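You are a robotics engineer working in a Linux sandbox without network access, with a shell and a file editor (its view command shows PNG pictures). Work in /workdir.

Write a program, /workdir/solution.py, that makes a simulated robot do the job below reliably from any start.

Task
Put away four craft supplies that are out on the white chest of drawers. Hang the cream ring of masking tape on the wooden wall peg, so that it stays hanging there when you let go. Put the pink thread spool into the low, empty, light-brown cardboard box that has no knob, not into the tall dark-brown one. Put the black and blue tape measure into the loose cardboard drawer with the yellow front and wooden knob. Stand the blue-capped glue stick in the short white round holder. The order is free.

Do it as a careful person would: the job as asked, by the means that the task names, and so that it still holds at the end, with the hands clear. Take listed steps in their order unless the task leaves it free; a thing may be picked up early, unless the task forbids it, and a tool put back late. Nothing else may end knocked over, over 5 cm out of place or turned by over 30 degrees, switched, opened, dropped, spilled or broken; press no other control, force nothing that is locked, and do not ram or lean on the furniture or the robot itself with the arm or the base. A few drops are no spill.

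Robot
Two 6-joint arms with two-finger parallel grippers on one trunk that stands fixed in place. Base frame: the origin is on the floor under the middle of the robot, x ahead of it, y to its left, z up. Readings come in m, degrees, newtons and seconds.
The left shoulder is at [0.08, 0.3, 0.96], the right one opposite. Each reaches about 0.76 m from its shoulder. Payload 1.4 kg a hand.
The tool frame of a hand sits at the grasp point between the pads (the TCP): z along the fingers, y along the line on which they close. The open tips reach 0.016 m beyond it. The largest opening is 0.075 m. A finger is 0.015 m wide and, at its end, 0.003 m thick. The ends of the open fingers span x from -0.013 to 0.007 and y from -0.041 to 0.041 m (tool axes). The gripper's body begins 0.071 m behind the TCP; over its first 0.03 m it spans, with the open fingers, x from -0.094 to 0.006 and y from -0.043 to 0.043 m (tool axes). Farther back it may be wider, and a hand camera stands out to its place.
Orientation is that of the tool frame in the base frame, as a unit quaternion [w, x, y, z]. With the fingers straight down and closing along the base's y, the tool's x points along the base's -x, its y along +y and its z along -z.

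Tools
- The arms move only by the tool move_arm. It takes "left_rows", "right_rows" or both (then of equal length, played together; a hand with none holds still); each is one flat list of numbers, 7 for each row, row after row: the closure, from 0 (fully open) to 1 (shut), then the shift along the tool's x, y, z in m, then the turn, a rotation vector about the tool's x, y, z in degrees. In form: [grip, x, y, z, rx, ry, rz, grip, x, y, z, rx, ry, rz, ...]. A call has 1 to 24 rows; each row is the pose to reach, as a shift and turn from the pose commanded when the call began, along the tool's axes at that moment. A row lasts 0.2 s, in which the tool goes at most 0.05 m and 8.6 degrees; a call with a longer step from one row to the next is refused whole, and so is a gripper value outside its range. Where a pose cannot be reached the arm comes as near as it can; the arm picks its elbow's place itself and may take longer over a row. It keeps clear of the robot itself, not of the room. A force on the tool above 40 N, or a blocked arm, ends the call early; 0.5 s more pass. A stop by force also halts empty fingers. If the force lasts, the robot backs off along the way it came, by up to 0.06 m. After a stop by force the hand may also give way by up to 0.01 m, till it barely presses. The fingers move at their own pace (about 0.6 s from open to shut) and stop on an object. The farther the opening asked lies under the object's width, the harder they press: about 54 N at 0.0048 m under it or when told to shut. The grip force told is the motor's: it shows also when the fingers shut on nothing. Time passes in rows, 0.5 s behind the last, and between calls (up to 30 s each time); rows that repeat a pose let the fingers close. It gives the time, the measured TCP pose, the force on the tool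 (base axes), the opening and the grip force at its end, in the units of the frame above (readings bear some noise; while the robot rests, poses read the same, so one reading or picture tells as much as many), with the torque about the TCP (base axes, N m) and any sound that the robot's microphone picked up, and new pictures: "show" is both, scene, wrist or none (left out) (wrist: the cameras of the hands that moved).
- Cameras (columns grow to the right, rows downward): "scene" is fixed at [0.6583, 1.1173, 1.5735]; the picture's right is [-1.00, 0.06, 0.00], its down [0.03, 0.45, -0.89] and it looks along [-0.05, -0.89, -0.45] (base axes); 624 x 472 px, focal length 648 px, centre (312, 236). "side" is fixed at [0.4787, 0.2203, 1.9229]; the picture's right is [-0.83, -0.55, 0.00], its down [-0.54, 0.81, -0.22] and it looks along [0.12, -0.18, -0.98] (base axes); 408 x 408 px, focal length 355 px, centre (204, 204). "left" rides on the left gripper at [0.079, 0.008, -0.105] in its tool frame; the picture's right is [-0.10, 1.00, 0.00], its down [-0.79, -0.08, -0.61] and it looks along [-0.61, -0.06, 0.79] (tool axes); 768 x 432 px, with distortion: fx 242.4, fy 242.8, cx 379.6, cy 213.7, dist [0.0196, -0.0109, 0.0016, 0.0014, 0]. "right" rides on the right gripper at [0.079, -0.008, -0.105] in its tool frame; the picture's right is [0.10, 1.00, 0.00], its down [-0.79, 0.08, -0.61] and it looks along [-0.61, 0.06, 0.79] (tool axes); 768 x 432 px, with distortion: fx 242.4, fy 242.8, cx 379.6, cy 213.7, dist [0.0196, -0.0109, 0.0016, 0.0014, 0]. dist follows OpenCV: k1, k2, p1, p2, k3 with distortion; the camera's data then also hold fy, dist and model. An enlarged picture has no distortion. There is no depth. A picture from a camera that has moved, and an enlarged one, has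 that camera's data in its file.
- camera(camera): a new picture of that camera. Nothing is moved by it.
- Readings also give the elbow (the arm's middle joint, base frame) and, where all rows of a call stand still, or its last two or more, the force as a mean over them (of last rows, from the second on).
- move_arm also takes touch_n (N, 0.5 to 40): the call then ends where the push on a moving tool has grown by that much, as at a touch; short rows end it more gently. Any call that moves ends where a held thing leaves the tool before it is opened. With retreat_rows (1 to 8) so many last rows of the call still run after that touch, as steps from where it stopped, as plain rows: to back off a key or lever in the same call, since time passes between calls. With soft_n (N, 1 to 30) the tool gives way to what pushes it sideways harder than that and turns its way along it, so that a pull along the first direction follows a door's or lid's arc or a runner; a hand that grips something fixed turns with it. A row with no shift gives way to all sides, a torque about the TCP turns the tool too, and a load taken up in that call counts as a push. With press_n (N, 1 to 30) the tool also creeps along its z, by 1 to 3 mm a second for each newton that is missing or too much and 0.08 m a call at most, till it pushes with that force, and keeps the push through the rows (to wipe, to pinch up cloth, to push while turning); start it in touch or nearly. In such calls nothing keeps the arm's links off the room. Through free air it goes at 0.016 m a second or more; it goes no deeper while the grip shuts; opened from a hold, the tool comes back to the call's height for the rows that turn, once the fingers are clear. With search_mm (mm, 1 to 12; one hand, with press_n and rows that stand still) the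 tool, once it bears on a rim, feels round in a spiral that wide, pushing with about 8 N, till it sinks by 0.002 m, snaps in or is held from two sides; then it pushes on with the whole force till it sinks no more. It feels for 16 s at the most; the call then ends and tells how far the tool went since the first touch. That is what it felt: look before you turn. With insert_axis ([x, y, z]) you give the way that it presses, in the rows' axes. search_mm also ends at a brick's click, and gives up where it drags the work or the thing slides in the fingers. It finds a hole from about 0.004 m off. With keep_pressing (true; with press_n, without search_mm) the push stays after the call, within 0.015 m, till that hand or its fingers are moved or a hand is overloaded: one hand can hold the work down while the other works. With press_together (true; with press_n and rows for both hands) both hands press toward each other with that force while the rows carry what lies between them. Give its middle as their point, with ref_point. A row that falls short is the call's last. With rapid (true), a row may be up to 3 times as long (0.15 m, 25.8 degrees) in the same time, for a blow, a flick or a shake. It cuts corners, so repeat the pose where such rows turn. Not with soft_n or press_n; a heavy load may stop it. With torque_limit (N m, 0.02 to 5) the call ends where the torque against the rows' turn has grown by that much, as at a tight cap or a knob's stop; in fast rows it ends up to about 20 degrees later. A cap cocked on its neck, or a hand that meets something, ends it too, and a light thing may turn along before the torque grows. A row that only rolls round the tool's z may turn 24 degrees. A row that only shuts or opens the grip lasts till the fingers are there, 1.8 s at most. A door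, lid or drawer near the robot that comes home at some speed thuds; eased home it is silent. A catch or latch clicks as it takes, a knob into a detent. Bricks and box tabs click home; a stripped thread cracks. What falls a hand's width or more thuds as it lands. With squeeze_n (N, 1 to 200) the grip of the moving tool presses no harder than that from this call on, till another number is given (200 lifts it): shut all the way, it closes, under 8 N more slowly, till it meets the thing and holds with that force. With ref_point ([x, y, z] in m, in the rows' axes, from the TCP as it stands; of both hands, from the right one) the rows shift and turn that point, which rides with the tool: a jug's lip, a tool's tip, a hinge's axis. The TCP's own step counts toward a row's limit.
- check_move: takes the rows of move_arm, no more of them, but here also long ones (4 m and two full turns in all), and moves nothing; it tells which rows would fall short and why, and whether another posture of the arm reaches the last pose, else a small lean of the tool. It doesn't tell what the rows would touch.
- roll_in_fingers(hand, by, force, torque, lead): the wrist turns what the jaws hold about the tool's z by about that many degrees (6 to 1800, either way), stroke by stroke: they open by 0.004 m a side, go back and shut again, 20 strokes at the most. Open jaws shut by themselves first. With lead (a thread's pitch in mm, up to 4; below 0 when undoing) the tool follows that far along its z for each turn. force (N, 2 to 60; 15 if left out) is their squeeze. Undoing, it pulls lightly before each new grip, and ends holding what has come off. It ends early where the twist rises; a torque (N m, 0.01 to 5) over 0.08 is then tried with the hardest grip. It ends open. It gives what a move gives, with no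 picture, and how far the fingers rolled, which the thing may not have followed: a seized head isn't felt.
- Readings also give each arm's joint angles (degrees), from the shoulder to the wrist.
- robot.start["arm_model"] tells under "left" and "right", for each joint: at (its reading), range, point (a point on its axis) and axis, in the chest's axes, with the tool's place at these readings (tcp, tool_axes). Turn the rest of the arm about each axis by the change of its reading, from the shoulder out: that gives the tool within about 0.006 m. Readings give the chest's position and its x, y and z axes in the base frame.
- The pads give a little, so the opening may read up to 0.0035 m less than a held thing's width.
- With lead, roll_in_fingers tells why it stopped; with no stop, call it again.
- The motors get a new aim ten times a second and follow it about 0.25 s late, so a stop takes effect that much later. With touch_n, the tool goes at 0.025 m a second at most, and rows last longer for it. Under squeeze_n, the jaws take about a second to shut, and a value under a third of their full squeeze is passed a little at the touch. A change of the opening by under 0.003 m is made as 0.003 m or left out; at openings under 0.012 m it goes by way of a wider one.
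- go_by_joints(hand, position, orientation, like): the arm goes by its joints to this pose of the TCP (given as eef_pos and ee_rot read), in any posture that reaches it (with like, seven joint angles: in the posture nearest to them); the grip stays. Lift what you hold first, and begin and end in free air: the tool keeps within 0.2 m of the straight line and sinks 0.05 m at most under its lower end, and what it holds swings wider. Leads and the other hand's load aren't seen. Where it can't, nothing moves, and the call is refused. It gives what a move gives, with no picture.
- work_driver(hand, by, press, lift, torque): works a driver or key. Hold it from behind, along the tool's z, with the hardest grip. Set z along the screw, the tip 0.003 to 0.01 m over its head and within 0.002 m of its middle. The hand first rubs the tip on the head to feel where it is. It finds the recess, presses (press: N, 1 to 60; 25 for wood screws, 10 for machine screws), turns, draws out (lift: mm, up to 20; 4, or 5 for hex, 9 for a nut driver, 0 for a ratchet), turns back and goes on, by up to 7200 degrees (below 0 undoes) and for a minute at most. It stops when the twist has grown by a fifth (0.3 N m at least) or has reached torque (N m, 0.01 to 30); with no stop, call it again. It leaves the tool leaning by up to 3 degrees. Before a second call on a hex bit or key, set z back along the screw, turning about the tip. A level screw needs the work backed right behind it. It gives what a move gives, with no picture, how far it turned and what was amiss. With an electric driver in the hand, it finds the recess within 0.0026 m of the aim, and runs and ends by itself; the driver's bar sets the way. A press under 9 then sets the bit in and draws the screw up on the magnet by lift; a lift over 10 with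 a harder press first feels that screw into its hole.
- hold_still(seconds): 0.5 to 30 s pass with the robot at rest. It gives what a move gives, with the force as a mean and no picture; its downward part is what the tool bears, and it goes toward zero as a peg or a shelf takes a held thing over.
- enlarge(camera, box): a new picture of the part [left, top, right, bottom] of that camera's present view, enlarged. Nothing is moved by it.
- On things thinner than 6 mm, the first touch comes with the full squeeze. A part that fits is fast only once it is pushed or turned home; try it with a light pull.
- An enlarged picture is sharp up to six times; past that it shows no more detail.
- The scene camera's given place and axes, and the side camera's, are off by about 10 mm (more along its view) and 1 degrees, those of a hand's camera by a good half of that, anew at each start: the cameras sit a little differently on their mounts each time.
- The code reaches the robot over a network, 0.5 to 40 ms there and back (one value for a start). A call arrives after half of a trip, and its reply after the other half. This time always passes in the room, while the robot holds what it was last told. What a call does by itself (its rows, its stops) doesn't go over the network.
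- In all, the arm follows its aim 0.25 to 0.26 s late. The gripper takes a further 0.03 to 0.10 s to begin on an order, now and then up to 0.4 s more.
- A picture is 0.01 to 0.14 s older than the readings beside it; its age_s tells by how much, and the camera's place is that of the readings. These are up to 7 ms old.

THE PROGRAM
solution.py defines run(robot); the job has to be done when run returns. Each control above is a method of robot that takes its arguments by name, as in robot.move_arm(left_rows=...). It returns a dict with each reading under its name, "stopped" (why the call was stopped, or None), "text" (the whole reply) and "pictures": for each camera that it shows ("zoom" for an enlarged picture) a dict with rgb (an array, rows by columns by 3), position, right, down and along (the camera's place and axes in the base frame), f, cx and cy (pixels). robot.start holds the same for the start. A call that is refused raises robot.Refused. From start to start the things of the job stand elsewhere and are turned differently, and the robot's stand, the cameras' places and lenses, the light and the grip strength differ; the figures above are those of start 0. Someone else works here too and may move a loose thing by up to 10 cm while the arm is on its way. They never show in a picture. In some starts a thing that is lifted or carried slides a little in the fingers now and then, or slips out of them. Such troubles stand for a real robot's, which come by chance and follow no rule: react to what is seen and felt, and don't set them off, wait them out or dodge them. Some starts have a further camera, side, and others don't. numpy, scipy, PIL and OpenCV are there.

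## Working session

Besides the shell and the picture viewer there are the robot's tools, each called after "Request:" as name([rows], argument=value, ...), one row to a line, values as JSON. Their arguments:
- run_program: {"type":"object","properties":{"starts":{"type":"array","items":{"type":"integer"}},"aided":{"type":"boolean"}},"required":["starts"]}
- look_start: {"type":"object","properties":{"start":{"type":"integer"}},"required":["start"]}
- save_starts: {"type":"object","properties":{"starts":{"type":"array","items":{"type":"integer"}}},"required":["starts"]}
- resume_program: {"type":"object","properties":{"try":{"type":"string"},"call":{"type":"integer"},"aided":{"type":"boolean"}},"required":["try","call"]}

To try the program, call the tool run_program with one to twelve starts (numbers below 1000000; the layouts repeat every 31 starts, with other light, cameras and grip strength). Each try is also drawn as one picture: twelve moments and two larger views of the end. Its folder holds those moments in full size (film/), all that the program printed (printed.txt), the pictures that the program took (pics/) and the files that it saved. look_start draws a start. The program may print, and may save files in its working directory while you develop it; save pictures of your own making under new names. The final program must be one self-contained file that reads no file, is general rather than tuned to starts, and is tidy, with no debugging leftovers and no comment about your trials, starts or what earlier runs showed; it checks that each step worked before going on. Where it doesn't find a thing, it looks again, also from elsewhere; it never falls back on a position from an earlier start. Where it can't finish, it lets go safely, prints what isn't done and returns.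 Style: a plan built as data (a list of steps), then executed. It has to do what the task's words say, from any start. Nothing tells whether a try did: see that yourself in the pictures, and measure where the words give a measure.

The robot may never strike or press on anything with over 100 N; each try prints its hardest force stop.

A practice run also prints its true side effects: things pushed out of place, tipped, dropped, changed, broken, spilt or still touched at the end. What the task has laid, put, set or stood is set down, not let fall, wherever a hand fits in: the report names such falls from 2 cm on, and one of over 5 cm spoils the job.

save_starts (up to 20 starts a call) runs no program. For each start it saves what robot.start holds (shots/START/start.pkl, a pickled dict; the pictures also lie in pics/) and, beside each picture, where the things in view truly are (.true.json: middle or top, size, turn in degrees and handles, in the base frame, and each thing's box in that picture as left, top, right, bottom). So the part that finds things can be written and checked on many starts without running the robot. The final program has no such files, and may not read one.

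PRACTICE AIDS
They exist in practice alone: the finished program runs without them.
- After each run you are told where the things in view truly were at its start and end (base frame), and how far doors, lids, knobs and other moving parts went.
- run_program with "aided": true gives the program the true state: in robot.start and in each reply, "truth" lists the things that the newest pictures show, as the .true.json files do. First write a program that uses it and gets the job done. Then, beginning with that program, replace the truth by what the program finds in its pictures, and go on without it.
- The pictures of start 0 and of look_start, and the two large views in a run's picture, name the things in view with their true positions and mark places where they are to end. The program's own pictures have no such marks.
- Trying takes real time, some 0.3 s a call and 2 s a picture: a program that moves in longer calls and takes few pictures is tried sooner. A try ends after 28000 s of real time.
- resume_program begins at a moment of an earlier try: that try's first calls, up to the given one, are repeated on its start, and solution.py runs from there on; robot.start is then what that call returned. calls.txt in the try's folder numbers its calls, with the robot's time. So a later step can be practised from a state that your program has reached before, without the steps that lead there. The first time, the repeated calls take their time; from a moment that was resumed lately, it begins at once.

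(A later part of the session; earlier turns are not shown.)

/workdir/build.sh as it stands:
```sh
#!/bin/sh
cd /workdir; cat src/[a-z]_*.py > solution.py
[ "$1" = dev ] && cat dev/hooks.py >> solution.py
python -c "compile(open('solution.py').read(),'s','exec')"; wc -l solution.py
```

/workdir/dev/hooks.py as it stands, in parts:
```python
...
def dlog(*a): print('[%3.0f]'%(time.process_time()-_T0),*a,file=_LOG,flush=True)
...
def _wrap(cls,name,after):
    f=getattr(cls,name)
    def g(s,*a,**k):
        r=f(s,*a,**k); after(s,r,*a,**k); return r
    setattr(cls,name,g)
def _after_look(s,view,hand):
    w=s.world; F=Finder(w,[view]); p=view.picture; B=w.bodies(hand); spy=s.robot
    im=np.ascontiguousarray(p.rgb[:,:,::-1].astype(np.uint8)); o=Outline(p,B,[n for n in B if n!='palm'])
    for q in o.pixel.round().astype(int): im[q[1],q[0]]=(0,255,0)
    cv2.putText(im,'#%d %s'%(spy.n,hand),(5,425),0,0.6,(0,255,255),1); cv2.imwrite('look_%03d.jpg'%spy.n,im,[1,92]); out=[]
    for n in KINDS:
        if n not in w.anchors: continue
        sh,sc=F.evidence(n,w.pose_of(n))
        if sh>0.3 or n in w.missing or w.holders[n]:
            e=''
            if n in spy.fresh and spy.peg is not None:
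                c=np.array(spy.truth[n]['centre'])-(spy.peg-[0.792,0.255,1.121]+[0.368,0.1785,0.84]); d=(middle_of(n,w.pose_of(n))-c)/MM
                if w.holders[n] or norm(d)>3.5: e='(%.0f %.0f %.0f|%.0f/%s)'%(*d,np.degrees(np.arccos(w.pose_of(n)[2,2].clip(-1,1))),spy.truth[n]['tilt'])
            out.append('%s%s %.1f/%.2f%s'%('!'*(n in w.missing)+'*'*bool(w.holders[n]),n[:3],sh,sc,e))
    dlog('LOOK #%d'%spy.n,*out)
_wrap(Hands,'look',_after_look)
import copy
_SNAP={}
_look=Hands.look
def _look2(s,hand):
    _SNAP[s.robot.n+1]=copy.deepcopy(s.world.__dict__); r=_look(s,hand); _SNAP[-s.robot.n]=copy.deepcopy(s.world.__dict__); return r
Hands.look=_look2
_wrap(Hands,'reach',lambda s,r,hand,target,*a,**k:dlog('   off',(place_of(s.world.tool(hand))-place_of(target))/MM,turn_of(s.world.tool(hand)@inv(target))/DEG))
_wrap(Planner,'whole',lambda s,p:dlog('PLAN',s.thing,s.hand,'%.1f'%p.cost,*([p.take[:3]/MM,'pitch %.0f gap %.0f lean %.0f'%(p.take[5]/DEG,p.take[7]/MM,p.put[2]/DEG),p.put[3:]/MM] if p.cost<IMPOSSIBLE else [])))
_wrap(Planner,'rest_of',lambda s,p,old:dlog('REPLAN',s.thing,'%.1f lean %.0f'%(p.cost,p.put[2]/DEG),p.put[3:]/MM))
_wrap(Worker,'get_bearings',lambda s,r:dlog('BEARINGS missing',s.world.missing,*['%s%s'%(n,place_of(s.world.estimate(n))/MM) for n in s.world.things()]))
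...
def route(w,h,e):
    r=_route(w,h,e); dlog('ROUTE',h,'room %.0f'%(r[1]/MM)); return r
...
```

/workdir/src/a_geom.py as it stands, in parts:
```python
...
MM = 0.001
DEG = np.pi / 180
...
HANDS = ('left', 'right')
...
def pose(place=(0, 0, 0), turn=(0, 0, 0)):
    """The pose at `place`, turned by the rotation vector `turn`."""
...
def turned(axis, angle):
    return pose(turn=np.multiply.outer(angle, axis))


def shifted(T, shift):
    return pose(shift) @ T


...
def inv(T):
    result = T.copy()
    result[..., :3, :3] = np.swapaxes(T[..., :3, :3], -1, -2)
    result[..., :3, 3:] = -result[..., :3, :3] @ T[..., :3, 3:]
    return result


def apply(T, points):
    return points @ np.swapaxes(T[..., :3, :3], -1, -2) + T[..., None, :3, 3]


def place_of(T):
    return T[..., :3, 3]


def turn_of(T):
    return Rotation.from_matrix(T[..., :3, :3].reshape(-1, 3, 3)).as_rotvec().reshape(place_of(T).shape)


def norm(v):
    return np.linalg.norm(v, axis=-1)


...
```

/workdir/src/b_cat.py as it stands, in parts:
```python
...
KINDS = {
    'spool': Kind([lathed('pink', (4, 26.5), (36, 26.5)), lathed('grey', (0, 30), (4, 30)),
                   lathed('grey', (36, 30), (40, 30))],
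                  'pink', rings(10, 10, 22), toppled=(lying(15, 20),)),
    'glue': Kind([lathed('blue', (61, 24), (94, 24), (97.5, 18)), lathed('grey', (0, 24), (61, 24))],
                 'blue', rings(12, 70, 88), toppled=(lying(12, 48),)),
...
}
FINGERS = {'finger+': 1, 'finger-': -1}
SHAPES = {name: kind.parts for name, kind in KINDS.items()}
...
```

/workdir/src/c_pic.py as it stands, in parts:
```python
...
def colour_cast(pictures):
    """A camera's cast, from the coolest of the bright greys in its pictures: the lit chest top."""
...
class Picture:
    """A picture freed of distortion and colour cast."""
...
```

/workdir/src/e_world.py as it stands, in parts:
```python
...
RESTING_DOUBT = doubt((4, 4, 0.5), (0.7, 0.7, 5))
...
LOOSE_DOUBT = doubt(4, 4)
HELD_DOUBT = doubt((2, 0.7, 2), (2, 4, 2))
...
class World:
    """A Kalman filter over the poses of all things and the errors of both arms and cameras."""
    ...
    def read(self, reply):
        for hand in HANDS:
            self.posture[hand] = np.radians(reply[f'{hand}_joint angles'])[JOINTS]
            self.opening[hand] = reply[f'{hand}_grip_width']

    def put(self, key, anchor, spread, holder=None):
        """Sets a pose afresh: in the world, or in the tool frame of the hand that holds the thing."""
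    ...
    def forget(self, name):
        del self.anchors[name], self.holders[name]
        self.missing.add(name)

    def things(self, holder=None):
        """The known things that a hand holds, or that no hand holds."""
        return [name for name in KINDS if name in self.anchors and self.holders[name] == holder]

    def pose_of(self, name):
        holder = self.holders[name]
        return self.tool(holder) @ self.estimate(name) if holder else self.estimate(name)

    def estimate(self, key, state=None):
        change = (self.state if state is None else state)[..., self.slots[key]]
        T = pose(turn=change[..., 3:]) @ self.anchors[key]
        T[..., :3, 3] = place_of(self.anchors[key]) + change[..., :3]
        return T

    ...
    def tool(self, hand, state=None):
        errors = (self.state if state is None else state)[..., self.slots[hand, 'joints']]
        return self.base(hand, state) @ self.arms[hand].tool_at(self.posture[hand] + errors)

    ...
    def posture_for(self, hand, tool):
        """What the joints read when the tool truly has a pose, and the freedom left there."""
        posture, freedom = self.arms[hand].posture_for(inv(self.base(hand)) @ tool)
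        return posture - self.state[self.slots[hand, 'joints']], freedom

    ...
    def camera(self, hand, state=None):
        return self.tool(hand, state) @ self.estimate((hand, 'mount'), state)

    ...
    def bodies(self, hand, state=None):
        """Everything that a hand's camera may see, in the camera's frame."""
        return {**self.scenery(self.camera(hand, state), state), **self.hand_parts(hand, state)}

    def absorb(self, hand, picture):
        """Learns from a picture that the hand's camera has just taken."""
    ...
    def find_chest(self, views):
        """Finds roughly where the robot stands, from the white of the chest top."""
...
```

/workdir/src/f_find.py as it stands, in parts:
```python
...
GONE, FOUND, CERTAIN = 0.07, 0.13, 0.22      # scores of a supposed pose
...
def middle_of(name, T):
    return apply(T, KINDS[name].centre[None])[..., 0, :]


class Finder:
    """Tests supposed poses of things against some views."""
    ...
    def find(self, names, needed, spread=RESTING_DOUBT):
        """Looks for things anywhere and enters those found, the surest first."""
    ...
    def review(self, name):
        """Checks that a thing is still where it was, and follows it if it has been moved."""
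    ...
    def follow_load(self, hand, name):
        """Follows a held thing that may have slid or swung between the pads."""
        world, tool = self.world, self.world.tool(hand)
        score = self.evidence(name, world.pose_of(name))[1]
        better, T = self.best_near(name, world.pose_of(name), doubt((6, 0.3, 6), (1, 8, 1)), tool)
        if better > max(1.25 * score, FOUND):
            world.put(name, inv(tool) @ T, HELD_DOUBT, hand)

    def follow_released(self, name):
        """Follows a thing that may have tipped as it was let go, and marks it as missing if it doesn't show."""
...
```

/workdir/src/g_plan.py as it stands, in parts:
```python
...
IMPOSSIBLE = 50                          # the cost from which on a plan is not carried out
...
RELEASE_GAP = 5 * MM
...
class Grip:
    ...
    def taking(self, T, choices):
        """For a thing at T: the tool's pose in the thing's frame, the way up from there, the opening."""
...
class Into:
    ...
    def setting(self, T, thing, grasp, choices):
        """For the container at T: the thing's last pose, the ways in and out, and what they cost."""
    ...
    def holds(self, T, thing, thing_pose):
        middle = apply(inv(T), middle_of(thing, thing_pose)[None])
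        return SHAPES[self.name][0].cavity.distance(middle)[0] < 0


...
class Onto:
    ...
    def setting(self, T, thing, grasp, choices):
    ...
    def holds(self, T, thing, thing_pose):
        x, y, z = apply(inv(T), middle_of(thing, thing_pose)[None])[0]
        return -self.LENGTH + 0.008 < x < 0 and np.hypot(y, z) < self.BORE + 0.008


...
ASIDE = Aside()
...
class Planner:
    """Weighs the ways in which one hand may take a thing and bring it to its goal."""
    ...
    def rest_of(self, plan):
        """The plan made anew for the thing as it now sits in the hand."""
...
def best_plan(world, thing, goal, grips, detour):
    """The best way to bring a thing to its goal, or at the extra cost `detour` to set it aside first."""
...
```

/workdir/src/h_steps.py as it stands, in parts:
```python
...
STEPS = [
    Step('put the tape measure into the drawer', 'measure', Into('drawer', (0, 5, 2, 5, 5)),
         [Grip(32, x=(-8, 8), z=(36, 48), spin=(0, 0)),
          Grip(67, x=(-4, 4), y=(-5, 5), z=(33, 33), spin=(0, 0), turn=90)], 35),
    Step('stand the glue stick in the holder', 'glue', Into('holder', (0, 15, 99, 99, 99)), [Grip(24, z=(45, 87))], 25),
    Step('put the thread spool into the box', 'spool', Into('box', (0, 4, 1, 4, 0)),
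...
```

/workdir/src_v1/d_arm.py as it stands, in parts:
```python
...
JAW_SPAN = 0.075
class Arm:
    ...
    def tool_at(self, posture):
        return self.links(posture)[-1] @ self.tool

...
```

View /workdir/start0/pics/000_scene.png

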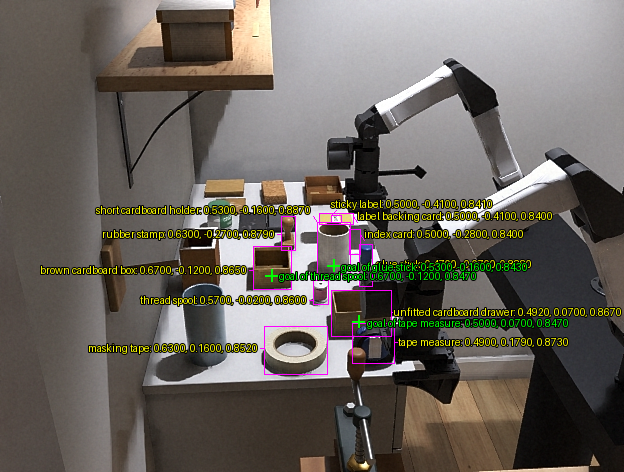

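```bash
cd /workdir && ls runs runs/008_* | head -80; ls runs/*53* ; grep -v '^\[...\]   #' runs/*_53*/dev.txt | head -70
```

```text
runs:
003_start0
004_start0
005_start0
005_start1
005_start22
005_start3
005_start8
005_start9
006_start8
007_start9
008_start2
008_start31
008_start32
008_start34
008_start39
008_start4
008_start5
008_start53

runs/008_start2:
calls.txt
dev.txt
film
film.png
log.pkl
look_020.jpg
look_024.jpg
look_027.jpg
look_031.jpg
look_033.jpg
look_036.jpg
look_040.jpg
look_044.jpg
look_050.jpg
look_053.jpg
look_058.jpg
look_060.jpg
look_064.jpg
look_066.jpg
look_069.jpg
look_072.jpg
look_076.jpg
look_081.jpg
look_083.jpg
look_088.jpg
look_092.jpg
look_098.jpg
look_100.jpg
look_102.jpg
look_105.jpg
look_109.jpg
look_116.jpg
look_119.jpg
look_124.jpg
look_128.jpg
look_133.jpg
look_135.jpg
look_138.jpg
look_141.jpg
look_144.jpg
look_149.jpg
pics
printed.txt
snap.pkl
solution.py

runs/008_start31:
calls.txt
dev.txt
film
film.png
log.pkl
look_020.jpg
look_025.jpg
look_028.jpg
look_032.jpg
look_034.jpg
look_038.jpg
look_040.jpg
calls.txt
dev.txt
film
film.png
log.pkl
look_020.jpg
look_024.jpg
look_026.jpg
look_030.jpg
look_031.jpg
look_037.jpg
look_039.jpg
look_043.jpg
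look_045.jpg
look_048.jpg
look_052.jpg
look_055.jpg
look_061.jpg
look_064.jpg
look_068.jpg
look_072.jpg
look_077.jpg
look_079.jpg
look_081.jpg
look_084.jpg
look_088.jpg
look_093.jpg
look_095.jpg
look_100.jpg
look_104.jpg
look_109.jpg
look_112.jpg
look_117.jpg
look_121.jpg
look_126.jpg
look_128.jpg
look_131.jpg
look_133.jpg
look_136.jpg
look_140.jpg
look_143.jpg
look_150.jpg
look_153.jpg
look_159.jpg
look_163.jpg
look_168.jpg
look_170.jpg
look_175.jpg
look_179.jpg
look_183.jpg
look_185.jpg
look_188.jpg
look_191.jpg
look_194.jpg
look_198.jpg
look_199.jpg
look_201.jpg
look_204.jpg
look_207.jpg
look_210.jpg
look_214.jpg
look_215.jpg
look_217.jpg
look_219.jpg
look_220.jpg
look_222.jpg
look_225.jpg
look_229.jpg
look_230.jpg
look_232.jpg
look_235.jpg
look_238.jpg
look_242.jpg
look_248.jpg
pics
printed.txt
snap.pkl
solution.pygrep: runs/*_53*/dev.txt: No such file or directory
```

```bash
cd /workdir && cut -c1-200 runs/008_start53/dev.txt | sed -n 18,130p
```

```text
[  4]    put glue [ 132.4 -270.4   48.8] tilt 0 ()
[  4]    put tumbler [373.8 -81.2  65. ] tilt 0 ()
[  4]    put measure [ 55.4 -75.9  33.2] tilt 0 ()
[  4]    put ring [210.  -97.   12.5] tilt 0 ()
[ 12]    put box [ 271.4 -393.3   25. ] tilt 0 ()
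[ 12]    put holder [ 114.3 -391.    47.5] tilt 0 ()
[ 12]    put drawer [  79.9 -165.8   27.5] tilt 0 ()
[ 12]    put spool [ 191.6 -273.5   20. ] tilt 0 ()
[ 12]    put tall box [ 408.9 -332.4   54. ] tilt 0 ()
[ 12]    put stamp [ 210.8 -498.9   39.5] tilt 0 ()
[ 14] BEARINGS missing set() spool[ 189.8 -270.6    0.2] glue[ 133.2 -267.9   -0.3] measure[ 54.8 -74.9   0.2] ring[207.5 -96.6  -0.2] tumbler[370.8 -79.3   0.5] holder[ 112.  -390.1    0.8] tall box[
[ 17] PLAN measure left 1.5 [-3.9  0.  48. ] pitch -25 gap 12 lean 0 [ 1.7 -1.1  0.   0. ]
[ 18] PLAN measure left 631.1
[ 22] PLAN measure right 1.7 [-8.  0. 48.] pitch -42 gap 12 lean 0 [ 0.6 -1.4  0.   0. ]
[ 22] PLAN measure right 630.0
[ 22] ROUTE left room 30
[ 22]   #19 l t62.1 11 rows to [ -64.8 -204.1  155.7] [ 1.3  3.9 -4.7] F [-2.7  2.9 -1.8] w74.9 g0 
[ 23] LOOK #20 spo 0.5/0.35 glu 0.7/0.47 mea 0.6/0.20 rin 0.8/0.33 tum 0.8/0.44 hol 0.5/0.48 dra 0.7/0.36 box 0.6/0.51
[ 23]   #21 l t64.5 3 rows to [0. 0. 0.] [0. 0. 0.] F [-3.   2.2 -2.4] w56.0 g0 
[ 23]    off [2.4 1.1 2.7] [-0.8  0.1  0.1]
[ 23]   #22 l t66.2 6 rows to [19.9  0.9 35.1] [-0.6 -0.1  0.4] F [-1.   1.6  0.5] w56.0 g0 
[ 23]   #23 l t67.6 4 rows to [4.3 1.3 3.1] [-0.4  0.5  0.5] F [0.4 0.6 1.8] w56.0 g0 
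[ 23]    off [ 0.3 -0.7 -1.2] [ 0.1 -0.1  0.1]
[ 24] LOOK #24 spo 0.4/0.38 glu 0.6/0.52 mea 0.8/0.13 rin 0.7/0.33 tum 0.4/0.44 hol 0.4/0.38 dra 0.6/0.39 box 0.4/0.52
[ 24]   #25 l t70.6 8 rows to [16.9  2.6 31.8] [0.3 0.1 0.1] F [-0.4  0.3  1.8] w56.0 g0 
[ 24]    off [-0.6  0.1  1.2] [ 0.3 -0.2  0. ]
[ 25] LOOK #26 glu 0.6/0.57 mea 0.7/0.14 rin 0.4/0.33 hol 0.3/0.20 dra 0.5/0.35 box 0.4/0.53
[ 25]    off [ 0.1 -0.5  1.7] [ 0.3 -0.2  0.1]
[ 25]   #27 l t74.0 6 rows to [0. 0. 0.] [0. 0. 0.] F [-1.4  0.7  0.6] w31.7 g32 
[ 25]    put measure [ 0.5 -0.1 19.5] tilt 155 ('left',)
[ 25]   #28 l t76.7 8 rows to [-32.4  -3.2 -66.2] [-0.1  0.3 -0.1] F [0.2 0.6 0.1] w0.0 g43 stopped in row 7 (left hand): the held thing left the tool; the commanded pose is now the measured one
[ 25] SETBACK the measure has left the fingers
[ 25]   #29 l t78.3 3 rows to [0. 0. 0.] [0. 0. 0.] F [-0.8  0.7  0.1] w74.9 g0 
[ 26] LOOK #30 spo 0.4/0.40 glu 0.7/0.48 rin 0.8/0.31 tum 0.5/0.42 hol 0.5/0.43 dra 0.7/0.43 box 0.5/0.47
[ 26]    put measure [ 45.2 -70.5  33.2] tilt 0 ()
[ 30] PLAN measure left 1.3 [ 5.8  0.  48. ] pitch -25 gap 14 lean 0 [ -1.5  -0.4   0.  327.7]
[ 30] PLAN measure left 631.7
[ 35] PLAN measure right 1.4 [-4.7  0.  47.9] pitch -36 gap 14 lean 0 [ 0.1 -1.6  0.   0. ]
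[ 35] PLAN measure right 630.0
[ 36] LOOK #31 spo 0.4/0.38 glu 0.7/0.46 mea 0.8/0.42 rin 0.8/0.33 tum 0.5/0.43 hol 0.5/0.43 dra 0.7/0.42 box 0.5/0.48
[ 36]   #32 l t91.3 3 rows to [0. 0. 0.] [0. 0. 0.] F [-0.2 -0.1 -0.3] w59.8 g0 
[ 36]   #33 l t92.7 4 rows to [ -4.3   3.2 -10.9] [ 1.3 -1.2 -0.2] F [ 1.  -2.4  0.6] w59.8 g0 
[ 36]    off [ 0.  -1.8 -3.8] [ 0.5  0.3 -0. ]
[ 36]   #34 l t94.2 5 rows to [13.8  3.1 30.5] [ 0.4 -0.3 -0.2] F [ 1.8 -2.2  0.4] w59.8 g0 
[ 36]   #35 l t95.6 4 rows to [ 3.2 -0.4  4.8] [-0.1  0.6  0.3] F [-1.5 -0.2  1. ] w59.8 g0 
[ 36]   #36 l t96.9 4 rows to [ 0.8 -0.   2.5] [-0.4  0.4  0.1] F [-2.1  0.   0.9] w59.8 g0 
[ 36]    off [-0.2  0.8 -0.1] [-0.2 -0.   0. ]
[ 37] LOOK #37 spo 0.4/0.32 glu 0.6/0.51 mea 0.7/0.34 rin 0.7/0.34 tum 0.5/0.45 hol 0.4/0.40 dra 0.6/0.43 box 0.4/0.51
[ 37]   #38 l t100.0 9 rows to [15.5  2.1 34.2] [-0.1  0.1  0.1] F [-1.  -0.2  1.4] w59.8 g0 
[ 37]    off [ 0.5 -0.6  1.4] [-0.1  0.   0.2]
[ 37] LOOK #39 glu 0.6/0.61 mea 0.7/0.27 rin 0.5/0.30 hol 0.3/0.21 dra 0.5/0.38 box 0.4/0.52
[ 37]    off [ 0.8 -0.6  1.5] [-0.1  0.1  0.3]
[ 37]   #40 l t103.5 6 rows to [0. 0. 0.] [0. 0. 0.] F [-3.   0.9  0.4] w31.7 g34 
[ 37]    put measure [ 9.8  0.1 15. ] tilt 155 ('left',)
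[ 37]   #41 l t105.6 8 rows to [-31.7  -2.9 -69. ] [ 0.  -0.4 -0.3] F [-0.1  0.4 -5.7] w31.7 g34 
[ 37]   #42 l t107.2 5 rows to [-12.8  -4.4 -15.6] [ 1.5 -2.9 -1. ] F [ 0.9 -0.5 -4.4] w31.7 g34 
[ 37]    off [-2.2 -0.   0.9] [-0.1  0.4  0. ]
[ 38] LOOK #43 spo 0.5/0.34 glu 0.7/0.46 *mea 0.7/0.20(-2 -1 -1|3/0) tum 0.4/0.30 hol 0.5/0.45 tal 0.4/0.45 dra 0.7/0.47 box 0.6/0.48
[ 39] REPLAN measure 1.6 lean 0 [ -0.7  -0.6   0.  230.7]
[ 40] ROUTE left room 29
[ 40]   #44 l t113.8 17 rows to [ -28.2 -100.9   11.3] [37.7 -0.9 77.3] F [-3.3  1.9 -3.9] w31.7 g34 
[ 41] LOOK #45 spo 0.7/0.22 glu 0.5/0.29 *mea 0.7/0.14(1 2 0|2/3) tal 0.6/0.37 dra 0.6/0.29 box 0.7/0.45 !sta 0.4/0.07
[ 41]   #46 l t116.4 5 rows to [ 5.8 -7.9 21.3] [ 2.3 -0.   0.2] F [-0.4  0.8 -1.6] w31.7 g34 
[ 41]   #47 l t117.8 4 rows to [ 1.8 -0.1  2.1] [-0.  -0.   0.1] F [ 0.2 -0.4 -0.6] w31.7 g34 
[ 41]    off [ 0.1 -0.4 -0.8] [0.2 0.2 0.1]
[ 42] LOOK #48 spo 0.7/0.22 glu 0.6/0.42 *mea 0.7/0.20(1 2 1|1/2) tal 0.6/0.42 dra 0.6/0.23 box 0.7/0.47 !sta 0.4/0.03
[ 42]   #49 l t120.3 5 rows to [11.1 -1.3 25.5] [-0.3  0.2  0.4] F [ 2.1 -1.6 -0.3] w31.7 g34 
[ 42]   #50 l t121.7 4 rows to [-0.1 -0.9 -2.2] [-0.4  0.2 -0.1] F [ 4.  -2.3 -1.1] w31.7 g34 
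[ 42]   #51 l t123.0 4 rows to [-1.8  1.9 -5. ] [-0.6 -0.4 -0.2] F [ 4.6 -2.7 -2.7] w31.7 g34 
[ 42]    off [-1.3 -1.  -4.7] [ 0.3  0.4 -0.3]
[ 44] LOOK #52 spo 0.8/0.31 glu 0.4/0.26 *mea 0.7/0.23(1 2 2|1/2) rin 0.3/0.08 tal 0.6/0.43 dra 0.7/0.19 box 0.6/0.52 !sta 0.2/0.01
[ 44]   #53 l t126.6 5 rows to [ 7.3  1.1 17.8] [-0.5  0.   0.1] F [ 2.1 -1.5 -1.8] w31.7 g34 
[ 44]   #54 l t128.0 4 rows to [ 3.9 -2.5  7.6] [0.5 0.5 0.2] F [ 3.6 -1.  -1.6] w31.7 g34 
[ 44]    off [-1.   0.2 -1.6] [-0.1 -0.2  0. ]
[ 46] LOOK #55 spo 0.7/0.36 *mea 0.5/0.12(0 2 3|0/2) rin 0.3/0.07 tal 0.5/0.53 dra 0.7/0.18 box 0.6/0.46 !sta 0.0/0.00
[ 46]   #56 l t131.5 6 rows to [ 7.6  0.2 15.3] [0.2 0.2 0.3] F [ 0.7  0.1 -0.5] w31.7 g34 
[ 46]   #57 l t132.8 4 rows to [ 4.  -1.2  5.9] [ 0.5  0.6 -0. ] F [-2.8  2.7 -0.5] w31.7 g34 
[ 46]   #58 l t134.2 4 rows to [ 1.9 -1.3  2.8] [0.5 0.4 0.1] F [-3.3  2.9 -1.2] w31.7 g34 
[ 46]    off [ 0.6 -0.6  3.3] [-0.2 -0.4 -0.1]
[ 46]    put measure [  79.5 -176.4   39.9] tilt 0 ()
[ 46]   #59 l t135.6 3 rows to [0. 0. 0.] [0. 0. 0.] F [-3.9  2.6 -0.9] w43.8 g0 
[ 46]   #60 l t137.7 8 rows to [-29.4   0.9 -69.5] [ 0.3  0.4 -0.3] F [-2.5  2.3 -2.6] w43.8 g0 
[ 46]    off [ 1.3 -2.9 -4.9] [-0.  -0.3 -0.3]
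[ 48] LOOK #61 spo 0.7/0.24 glu 0.5/0.31 mea 0.6/0.12(0 3 4|0/1) hol 0.5/0.41 tal 0.6/0.39 dra 0.7/0.19 box 0.6/0.49 !sta 0.2/0.06
[ 48]    put measure [  78.7 -177.8   40.7] tilt 19 (None,)
[ 50] PLAN glue left 5.0 [ 0.  0. 87.] pitch -64 gap 17 lean 1 [  0.5  -5.4  10.9 226.1]
[ 54] PLAN glue right 1.4 [ 0.  0. 87.] pitch -25 gap 13 lean 0 [  1.7   0.6   0.  278.5]
[ 54] ROUTE left room 30
[ 54]   #62 l t150.2 17 rows to [ 226.1 -128.5 -245.3] [-40.4   0.4 -74.1] F [ 1.5 -0.7  2.4] w43.8 g0 
[ 54] ROUTE right room 30
[ 54]   #63 r t153.1 12 rows to [-124.3  198.6  161.2] [-12.9   7.  -20.1] F [-4.3 -2.6 -1.8] w74.9 g0 
[ 57] LOOK #64 spo 0.6/0.17 glu 0.9/0.46 mea 0.6/0.22 rin 0.7/0.22 tum 0.8/0.54 hol 0.5/0.42 dra 0.7/0.15 box 0.7/0.51 !sta 0.7/0.17
[ 57]   #65 r t157.5 3 rows to [0. 0. 0.] [0. 0. 0.] F [-5.5 -2.1 -2.1] w50.9 g0 
[ 57]    off [ 0.5 -3.7  3.2] [-0.4 -0.1 -0.5]
[ 57]   #66 r t159.2 6 rows to [ 0.8  2.9 40.9] [-0.5 -0.  -0.3] F [0.3 0.1 2.3] w50.9 g0 
[ 57]   #67 r t160.6 4 rows to [ 3.3 -1.2  2.8] [-0.1  0.5 -0.1] F [ 0.7 -0.5  1.6] w50.9 g0 
[ 57]    off [ 0.5  1.1 -0.1] [ 0.2 -0.1 -0.2]
[ 59] LOOK #68 spo 0.6/0.16 glu 0.9/0.41 mea 0.6/0.25 rin 0.6/0.33 tum 0.6/0.53 hol 0.4/0.45 tal 0.4/0.38 dra 0.6/0.26 box 0.6/0.51 !sta 0.0/0.02
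[ 59]   #69 r t164.2 9 rows to [ 0.5 -2.5 36.7] [-0.  -0.1 -0.3] F [ 0.2 -0.2  1.3] w50.9 g0 
[ 59]   #70 r t165.5 4 rows to [-1.  -1.3  1.2] [-0.  -0.2 -0.2] F [-2.8 -0.6  0.8] w50.9 g0 
[ 59]   #71 r t166.8 4 rows to [-2.   0.2 -1.7] [-0.2 -0.5 -0. ] F [-0.7 -0.4  0.9] w50.9 g0 
[ 59]    off [-0.   1.1 -2. ] [0.1 0.1 0.6]
[ 60] LOOK #72 spo 0.6/0.13 glu 0.9/0.46 mea 0.6/0.26 rin 0.5/0.37 tum 0.3/0.48 hol 0.3/0.42 tal 0.3/0.41 dra 0.6/0.33 box 0.4/0.54 !sta 0.0/0.00
[ 60]   #73 r t169.5 4 rows to [-0.7 -2.3 -1.7] [ 0.2 -0.1  0.1] F [-1.8 -0.2 -0.3] w50.9 g0 
[ 60]    off [ 0.2  0.8 -1.6] [0.1 0.1 0.1]
[ 60]   #74 r t172.6 6 rows to [0. 0. 0.] [0. 0. 0.] F [0.9 2.  0.8] w24.0 g22 
[ 60]    put glue [12.8 -0.1 36. ] tilt 155 ('right',)
[ 60]   #75 r t174.8 8 rows to [ -1.2   1.9 -77. ] [ 0.5 -0.   0.7] F [-0.1 -0.4 -2.9] w24.0 g22 
[ 60]   #76 r t176.2 4 rows to [ -4.3   1.2 -11.1] [ 0.1 -1.5  0.4] F [ 0.3 -0.5 -1.3] w24.0 g22 
[ 60]    off [-0.7 -0.7  3.4] [ 0.3 -0.3 -0.3]
[ 63] LOOK #77 spo 0.5/0.16 *glu 0.9/0.38(1 -0 -0|1/1) mea 0.6/0.22 rin 0.8/0.33 hol 0.5/0.47 tal 0.5/0.37 dra 0.7/0.16 box 0.6/0.51 !sta 0.6/0.17
[ 64] REPLAN glue 1.4 lean 0 [  0.7  -0.1   0.  215.8]
[ 64] ROUTE right room 30
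```

```bash
cd /workdir && cat > src/i_work.py <<'EOF'

ROUNDS, ATTEMPTS = 2, 8
PARKED = np.radians([0, -25, 105, 70, 90, 0])
# Postures high over the chest from which a hand's camera looks at it: two for a first survey, then others.
SURVEY = np.radians([[25, -15, 91, 74, 95, 8], [62, -8, 68, 76, 122, -105]])
ELSEWHERE = np.radians([[38, -3, 54, 80, 106, -105], [45, -15, 70, 70, 110, -60], [10, -20, 80, 75, 80, 0]])
LOOKOUTS = [(hand, posture) for postures in (ELSEWHERE, SURVEY) for hand in HANDS for posture in postures]
BRISK, STEADY, GENTLE = 0.04, 0.02, 0.008      # metres a row
TOUCH = 10                                     # newtons


class Setback(Exception):
    """Something has not gone as planned, so the step has to be thought over."""


class Hands:
    """Moves the arms and keeps the world up to date with what they read."""

    def __init__(self, robot, world):
        self.robot, self.world = robot, world
        self.closure = dict.fromkeys(HANDS, 0)
        self.held_at = {}      # the opening with which each full hand took its load

    def send(self, hand, poses, **options):
        """Plays poses given in the tool's present frame; tells whether a touch has cut them short."""
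        rows = np.column_stack([np.full(len(poses), self.closure[hand]), place_of(poses), turn_of(poses) / DEG])
        try:
            reply = self.robot.move_arm(**{f'{hand}_rows': rows.ravel().tolist()}, **options)
        except self.robot.Refused as refusal:
            raise Setback(f'a move was refused: {refusal}')
        self.world.read(reply)
        for name in self.world.things(hand):
            if self.world.opening[hand] < self.held_at[hand] - 8 * MM:
                self.world.forget(name)
                raise Setback(f'the {name} has left the fingers')
        if reply['stopped'] and 'touch_n' not in options:
            raise Setback(f'the arm was stopped: {reply["stopped"]}')
        return bool(reply['stopped'])

    def follow(self, hand, postures, pace, **options):
        """Goes through closely spaced postures, easing in and out; tells whether it has touched something."""
        arm, path = self.world.arms[hand], np.vstack([self.world.posture[hand], postures])
        tools = arm.tool_at(path)
        steps = inv(tools[:-1]) @ tools[1:]
        effort = np.maximum(norm(place_of(steps)) / pace, norm(turn_of(steps)) / (7 * DEG))
        progress = np.concatenate([[0], np.cumsum(effort)])
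        count = int(np.ceil(progress[-1] * 1.1)) + 2
        speeds = np.minimum(np.minimum(np.arange(1, count + 1), np.arange(count, 0, -1)), 2)
        marks = np.concatenate([[0], np.cumsum(speeds) / speeds.sum(), [1]]) * progress[-1]
        tools = arm.tool_at(np.column_stack([np.interp(marks, progress, joint) for joint in path.T]))
        return any(self.send(hand, inv(tools[i]) @ tools[i + 1:i + 25], **options) for i in range(0, len(tools) - 1, 24))

    def swing(self, hand, posture):
        self.follow(hand, np.linspace(self.world.posture[hand], posture, 30), BRISK)

    def travel(self, hand, posture):
        """Goes to a posture round whatever is in the way."""
        if norm(posture - self.world.posture[hand]) > 5 * DEG:
            path, room = route(self.world, hand, posture)
            if room < 0:
                raise Setback('there is no free way')
            self.follow(hand, path, BRISK * (0.75 if self.world.things(hand) else 1))

    def reach(self, hand, target, pace=STEADY, tolerance=2 * MM, **options):
        """Goes straight to a true pose of the tool, making up for the joints' give; tells whether the way was free.

        One touch may be the joints' friction setting in, so only a second one counts.
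        """
        touches = 0
        for _ in range(3):
            start = self.world.tool(hand)
            step = inv(start) @ target
            if touches > 1 or norm(place_of(step)) < tolerance and norm(turn_of(step)) < tolerance / 0.08:
                break
            shares = np.linspace(0.1, 1, 10)[:, None]
            postures, _ = self.world.posture_for(hand, start @ pose(shares * place_of(step), shares * turn_of(step)))
            touches += self.follow(hand, postures, pace, **options)
        return touches < 2

    def feel_way(self, hand, target, pace=STEADY):
        if not self.reach(hand, target, pace, touch_n=TOUCH):
            raise Setback('something is in the way')

    def set_jaws(self, hand, opening, **options):
        self.closure[hand] = float(np.clip(1 - opening / JAW_SPAN, 0, 1))
        self.send(hand, pose(np.zeros((6 if options else 3, 3))), **options)

    def photograph(self, hand):
        return self.robot.camera(camera=hand)['pictures'][hand]


class Worker:
    """Carries out steps, checking each move and starting over after a setback."""

    def __init__(self, robot):
        self.world = World(robot.start)
        self.hands = Hands(robot, self.world)
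        self.white = {}                               # each camera's colour cast
        self.lookouts = itertools.cycle(LOOKOUTS)
        self.alarms = dict.fromkeys(KINDS, 0)         # how often each thing has failed to show
        self.active = HANDS[0]                        # the hand that was last sent out
        self.way_back = None                          # a free pose for it, while it is down among things
        self.plan = None                              # by which it has taken its load

    # Looking

    def get_bearings(self):
        """Raises the hands and finds the chest and everything on it."""
        world, hands = self.world, self.hands
        for hand in HANDS:
            hands.reach(hand, shifted(world.tool(hand), (-0.03, 0, 0.13)), BRISK, tolerance=0.03)
            hands.swing(hand, PARKED)
        shots = []
        for hand in HANDS:
            taken = []
            for posture in SURVEY:
                hands.swing(hand, posture)
                taken.append((world.posture[hand], hands.photograph(hand)))
            hands.swing(hand, PARKED)
            self.white[hand] = colour_cast([data for _, data in taken])
            shots += [(hand, posture, Picture(data, self.white[hand])) for posture, data in taken]

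        def studied(study):
            present, views = dict(world.posture), []
            for hand, world.posture[hand], picture in shots:
                views.append(study(hand, picture))
            world.posture = present
            return views
        world.find_chest(studied(world.view))
        studied(world.absorb)
        for names in (LANDMARKS, KINDS):
            Finder(world, studied(world.absorb)).find(world.missing & set(names), FOUND, 2 * RESTING_DOUBT)
        studied(world.absorb)
        self.search(KINDS)

    def look(self, hand, load_shows=True):
        """Takes a picture, learns from it and checks the things in it."""
        world = self.world
        view = world.absorb(hand, Picture(self.hands.photograph(hand), self.white[hand]))
        for name in world.things(hand) if load_shows else ():
            Finder(world, [view]).follow_load(hand, name)
        finder = Finder(world, [world.view(hand, view.picture)])
        for name in world.things():
            finder.review(name)
        finder.find(set(KINDS) - set(world.anchors), CERTAIN)
        return finder.views[0]

    def search(self, names):
        """Looks for missing things from here and then from one place after another; tells whether all are found."""
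        world, views = self.world, []
        if world.missing & set(names):
            views.append(self.look(self.active))
        for _ in LOOKOUTS:
            if not world.missing & set(names):
                break
            hand, posture = next(self.lookouts)
            if hand == self.active or not world.things(self.active):
                self.bring_up(hand, posture)
                views = [*views[-2:], self.look(hand)]
                Finder(world, views).find(world.missing & set(names), FOUND)
        return not world.missing & set(names)

    def watch(self, names, planned, load_shows=True):
        """Looks, and gives up the plan if what it was made for has changed."""
        world = self.world
        self.look(self.active, load_shows)
        for name in world.missing & set(names):
            self.alarms[name] += 1
            if self.alarms[name] <= 2:
                raise Setback(f'the {name} does not show')
            world.missing.discard(name)
        for name, before in planned.items():
            change = inv(before) @ world.estimate(name)
            strayed = norm(middle_of(name, change) - KINDS[name].centre) > 0.01
            if strayed or name in names and norm(turn_of(change)) > 12 * DEG:
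                raise Setback(f'the {name} is not where it was')

    def snapshot(self):
        return {name: self.world.estimate(name) for name in KINDS if name in self.world.anchors}

    def is_done(self, step):
        world = self.world
        return (not world.missing & {step.thing, step.goal.name} and not world.holders[step.thing]
                and step.goal.holds(world.estimate(step.goal.name), step.thing, world.estimate(step.thing)))

    # Handling

    def bring_up(self, hand, posture):
        """Moves a hand to a posture, with the other out of its way."""
        self.hands.travel(HANDS[hand == 'left'], PARKED)
        self.active = hand
        self.hands.travel(hand, posture)

    def back_off(self):
        """Brings the hand out from among the things, and opens it if it is shut on nothing."""
        hand = self.active
        if self.way_back is not None:
            self.hands.reach(hand, self.way_back, tolerance=0.01)
            self.way_back = None
        if self.hands.closure[hand] == 1 and not self.world.things(hand):
            self.hands.set_jaws(hand, JAW_SPAN)

    def take(self, plan, squeeze):
        world, hands, hand, planned = self.world, self.hands, plan.hand, self.snapshot()

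        def aim(share):
            grasp, way, _ = plan.grip.taking(world.estimate(plan.thing), plan.take[None])
            return shifted(world.estimate(plan.thing) @ grasp, share * way)[0]
        self.bring_up(hand, world.posture_for(hand, aim(1))[0])
        self.watch([plan.thing], planned)
        self.way_back = aim(1)
        hands.set_jaws(hand, plan.grip.taking(pose(), plan.take[None])[2][0])
        hands.reach(hand, aim(1), tolerance=5 * MM)
        for share in (0.5, 0):
            hands.feel_way(hand, aim(share), STEADY if share else GENTLE)
            self.watch([plan.thing], planned)
        hands.feel_way(hand, aim(0), GENTLE)
        self.grasp(plan, squeeze)
        self.back_off()

    def grasp(self, plan, squeeze):
        world, hand, thing = self.world, plan.hand, plan.thing
        opening, before = world.opening[hand], world.tool(hand)
        world.handled.add(thing)
        self.hands.set_jaws(hand, 0, squeeze_n=squeeze)
        if abs(world.opening[hand] - plan.grip.width * MM) > 6 * MM:
            world.missing.add(thing)
            self.hands.set_jaws(hand, opening)
            raise Setback(f'the jaws did not shut on the {thing}')
        held = inv(before) @ world.estimate(thing)
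        pinched = apply(held @ turned(Z, plan.take[3]), plan.take[None, :3])[0]
        world.put(thing, shifted(held, -Y * pinched[1]), HELD_DOUBT / 2, hand)
        self.hands.held_at[hand], self.plan = world.opening[hand], plan

    def deliver(self, goal):
        """Brings the held thing to a goal, or sets it aside if that can't be done in the present grip."""
        world, hands, hand, thing = self.world, self.hands, self.plan.hand, self.plan.thing
        self.look(hand)
        for goal in (goal, ASIDE):
            plan = Planner(world, hand, thing, goal, self.plan.grip).rest_of(self.plan)
            if plan.cost < IMPOSSIBLE:
                break
        else:
            raise Setback(f'there is no room to set the {thing} down')
        names, planned = [thing, goal.name], self.snapshot()

        def aim(hover, way_in=0, way_out=0):
            grasp = inv(world.estimate(thing))
            rest, inward, outward, _ = goal.setting(world.estimate(goal.name), thing, grasp, plan.put[None])
            return shifted(rest @ grasp, hover * goal.hover * Z + way_in * inward + way_out * outward)[0]
        self.bring_up(hand, world.posture_for(hand, aim(1, 1))[0])
        self.watch(names, planned)
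        self.way_back = aim(1, 1)
        for share in (0.85, 0.4, 0):
            hands.feel_way(hand, aim(1, share))
            self.watch(names, planned, load_shows=share > 0.5)
        hands.reach(hand, aim(0), GENTLE, touch_n=TOUCH)
        self.release(aim(0, way_out=1))

    def release(self, way_back):
        """Lets the held thing go, backs off and sees where it has come to rest."""
        world, hand, thing = self.world, self.plan.hand, self.plan.thing
        world.put(thing, world.pose_of(thing), LOOSE_DOUBT)
        self.way_back = way_back
        self.hands.set_jaws(hand, world.opening[hand] + 2 * RELEASE_GAP + 2 * MM)
        self.back_off()
        Finder(world, [self.look(hand)]).follow_released(thing)

    def lower_load(self):
        """The last resort: sets the held thing down on whatever is below it."""
        above = self.world.tool(self.active)
        self.hands.reach(self.active, shifted(above, -Z * above[2, 3]), GENTLE, touch_n=TOUCH)
        self.release(above)

    # Steps

    def tried(self, action, *arguments):
        """Runs an action, and reports a setback instead of passing it on."""
        try:
            return action(*arguments)
        except Setback as setback:
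            print(f'Setback: {setback}.')

    def advance(self, step):
        """Does what a step needs next; tells whether nothing more can be done for it."""
        world = self.world
        self.back_off()
        if not self.search([step.thing, step.goal.name]):
            print(f'Cannot find the {" or the ".join(world.missing & {step.thing, step.goal.name})}.')
            return True
        if self.is_done(step):
            world.stowed.add(step.thing)
            return True
        if not world.holders[step.thing]:
            world.stowed.discard(step.thing)
            was_set_aside = self.plan and self.plan.thing == step.thing and self.plan.goal is ASIDE
            plan = best_plan(world, step.thing, step.goal, step.grips, 40 if was_set_aside else 8)
            if not plan:
                world.missing.add(step.thing)
                raise Setback(f'there is no way to take the {step.thing}')
            self.take(plan, step.squeeze)
        self.deliver(self.plan.goal)
        return False

    def carry_out(self, step):
        """Works at a step until it is seen to be done or the attempts are spent, and leaves the hand empty."""
        for _ in range(ATTEMPTS):
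            if self.tried(self.advance, step):
                break
        for way_out in ((self.deliver, ASIDE), (self.deliver, ASIDE), (self.lower_load,)):
            self.tried(self.back_off)
            if self.world.things(self.active):
                self.tried(*way_out)

    def withdraw(self):
        """Takes the hands clear and looks over the chest once more."""
        self.back_off()
        for hand in (self.active, HANDS[self.active == 'left']):
            self.hands.travel(hand, PARKED)
        for hand in HANDS:
            self.look(hand)


def run(robot):
    worker, left_to_do = Worker(robot), STEPS
    worker.tried(worker.get_bearings)
    for _ in range(ROUNDS):
        if left_to_do and set(worker.white) == set(HANDS):
            for step in left_to_do:
                worker.carry_out(step)
            worker.tried(worker.withdraw)
            left_to_do = [step for step in STEPS if not worker.is_done(step)]
    for step in STEPS:
        print(f'{"Not done" if step in left_to_do else "Done"}: {step.words}.')
EOF
python - <<'EOF'
import re
p='/workdir/src/b_cat.py'; s=open(p).read()
s=s.replace("FINGERS = {'finger+'","LANDMARKS = ('glue', 'measure', 'ring', 'tumbler', 'peg')      # unlike anything else in colour\nFINGERS = {'finger+'")
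open(p,'w').write(s)
p='/workdir/dev/hooks.py'; s=open(p).read()
s=s.replace("def _after_look(s,view,hand):\n    w=s.world; F=Finder(w,[view]); p=view.picture; B=w.bodies(hand); spy=s.robot","def _after_look(s,view,hand,*a,**k):\n    w=s.world; F=Finder(w,[view]); p=view.picture; B=w.bodies(hand); spy=s.hands.robot")
s=s.replace("_wrap(Hands,'look',_after_look)","_wrap(Worker,'look',_after_look)")
s=s.replace("""_look=Hands.look
def _look2(s,hand):
    _SNAP[s.robot.n+1]=copy.deepcopy(s.world.__dict__); r=_look(s,hand); _SNAP[-s.robot.n]=copy.deepcopy(s.world.__dict__); return r
Hands.look=_look2""","""_look=Worker.look
def _look2(s,hand,*a,**k):
    _SNAP[s.hands.robot.n+1]=copy.deepcopy(s.world.__dict__); r=_look(s,hand,*a,**k); _SNAP[-s.hands.robot.n]=copy.deepcopy(s.world.__dict__); return r
Worker.look=_look2""")
s=s.replace("_wrap(Planner,'whole',lambda s,p:dlog('PLAN',s.thing,s.hand,","_wrap(Planner,'whole',lambda s,p,takes:dlog('PLAN',s.thing,s.goal.name,s.hand,")
s=s.replace("dlog('REPLAN',s.thing,","dlog('REPLAN',s.thing,s.goal.name,")
open(p,'w').write(s)
EOF
./build.sh dev; cat dev/lib.py | head -30
```

```text
1701 solution.py
import pickle,glob,json,sys,os,time
for _f in sorted(glob.glob('/workdir/src/[a-z]_*.py')):
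    if os.path.basename(_f)[0]<=os.environ.get('UPTO','z'): exec(compile(open(_f).read(),_f,'exec'))
np.set_printoptions(precision=3,suppress=True,linewidth=170)
NAMES={'masking tape':'ring','thread spool':'spool','brown cardboard box':'box','tape measure':'measure','unfitted cardboard drawer':'drawer','glue stick':'glue','short cardboard holder':'holder'}
def true_poses(truth):
    out={}
    for t in truth:
        if t['name']=='wall peg': out['peg']=np.array(t['top'])
        n=NAMES.get(t['name'])
        if n and 'centre' in t:
            c=np.array(t['centre']); yaw=t['yaw']*DEG; c[2]=t['foot_top_z'][0]
            if n=='drawer': yaw-=np.pi/2; c[:2]-=0.008*np.array([np.cos(yaw),np.sin(yaw)])
            out[n]=pose(c,Z*yaw)
    return out
def overlay(pic,o,scale=1,im=None):
    im=cv2.resize(pic.rgb[:,:,::-1].astype(np.uint8),None,fx=scale,fy=scale,interpolation=cv2.INTER_CUBIC) if im is None else im
    for p in o.pixel:
        u,v=((p+0.5)*scale).astype(int); im[v:v+1+(scale>1),u:u+1+(scale>1)]=(0,255,0)
    return im
def grid(ims,n,path):
    H=max(i.shape[0] for i in ims);W=max(i.shape[1] for i in ims); o=[]
    for i in ims:
        c=np.zeros((H,W,3),np.uint8); c[:i.shape[0],:i.shape[1]]=i; o.append(c)
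    while len(o)%n:o.append(np.zeros_like(o[0]))
    cv2.imwrite(path,np.vstack([np.hstack(o[i:i+n]) for i in range(0,len(o),n)]))
def read_tool(o,h):
    w,x,y,z=o[h+'_ee_rot']; return pose(o[h+'_eef_pos'],Rotation.from_quat([x,y,z,w]).as_rotvec())
def nominal_mount(start,h):
    m=start['arm_model'][h]; d=start['pictures'][h]
```

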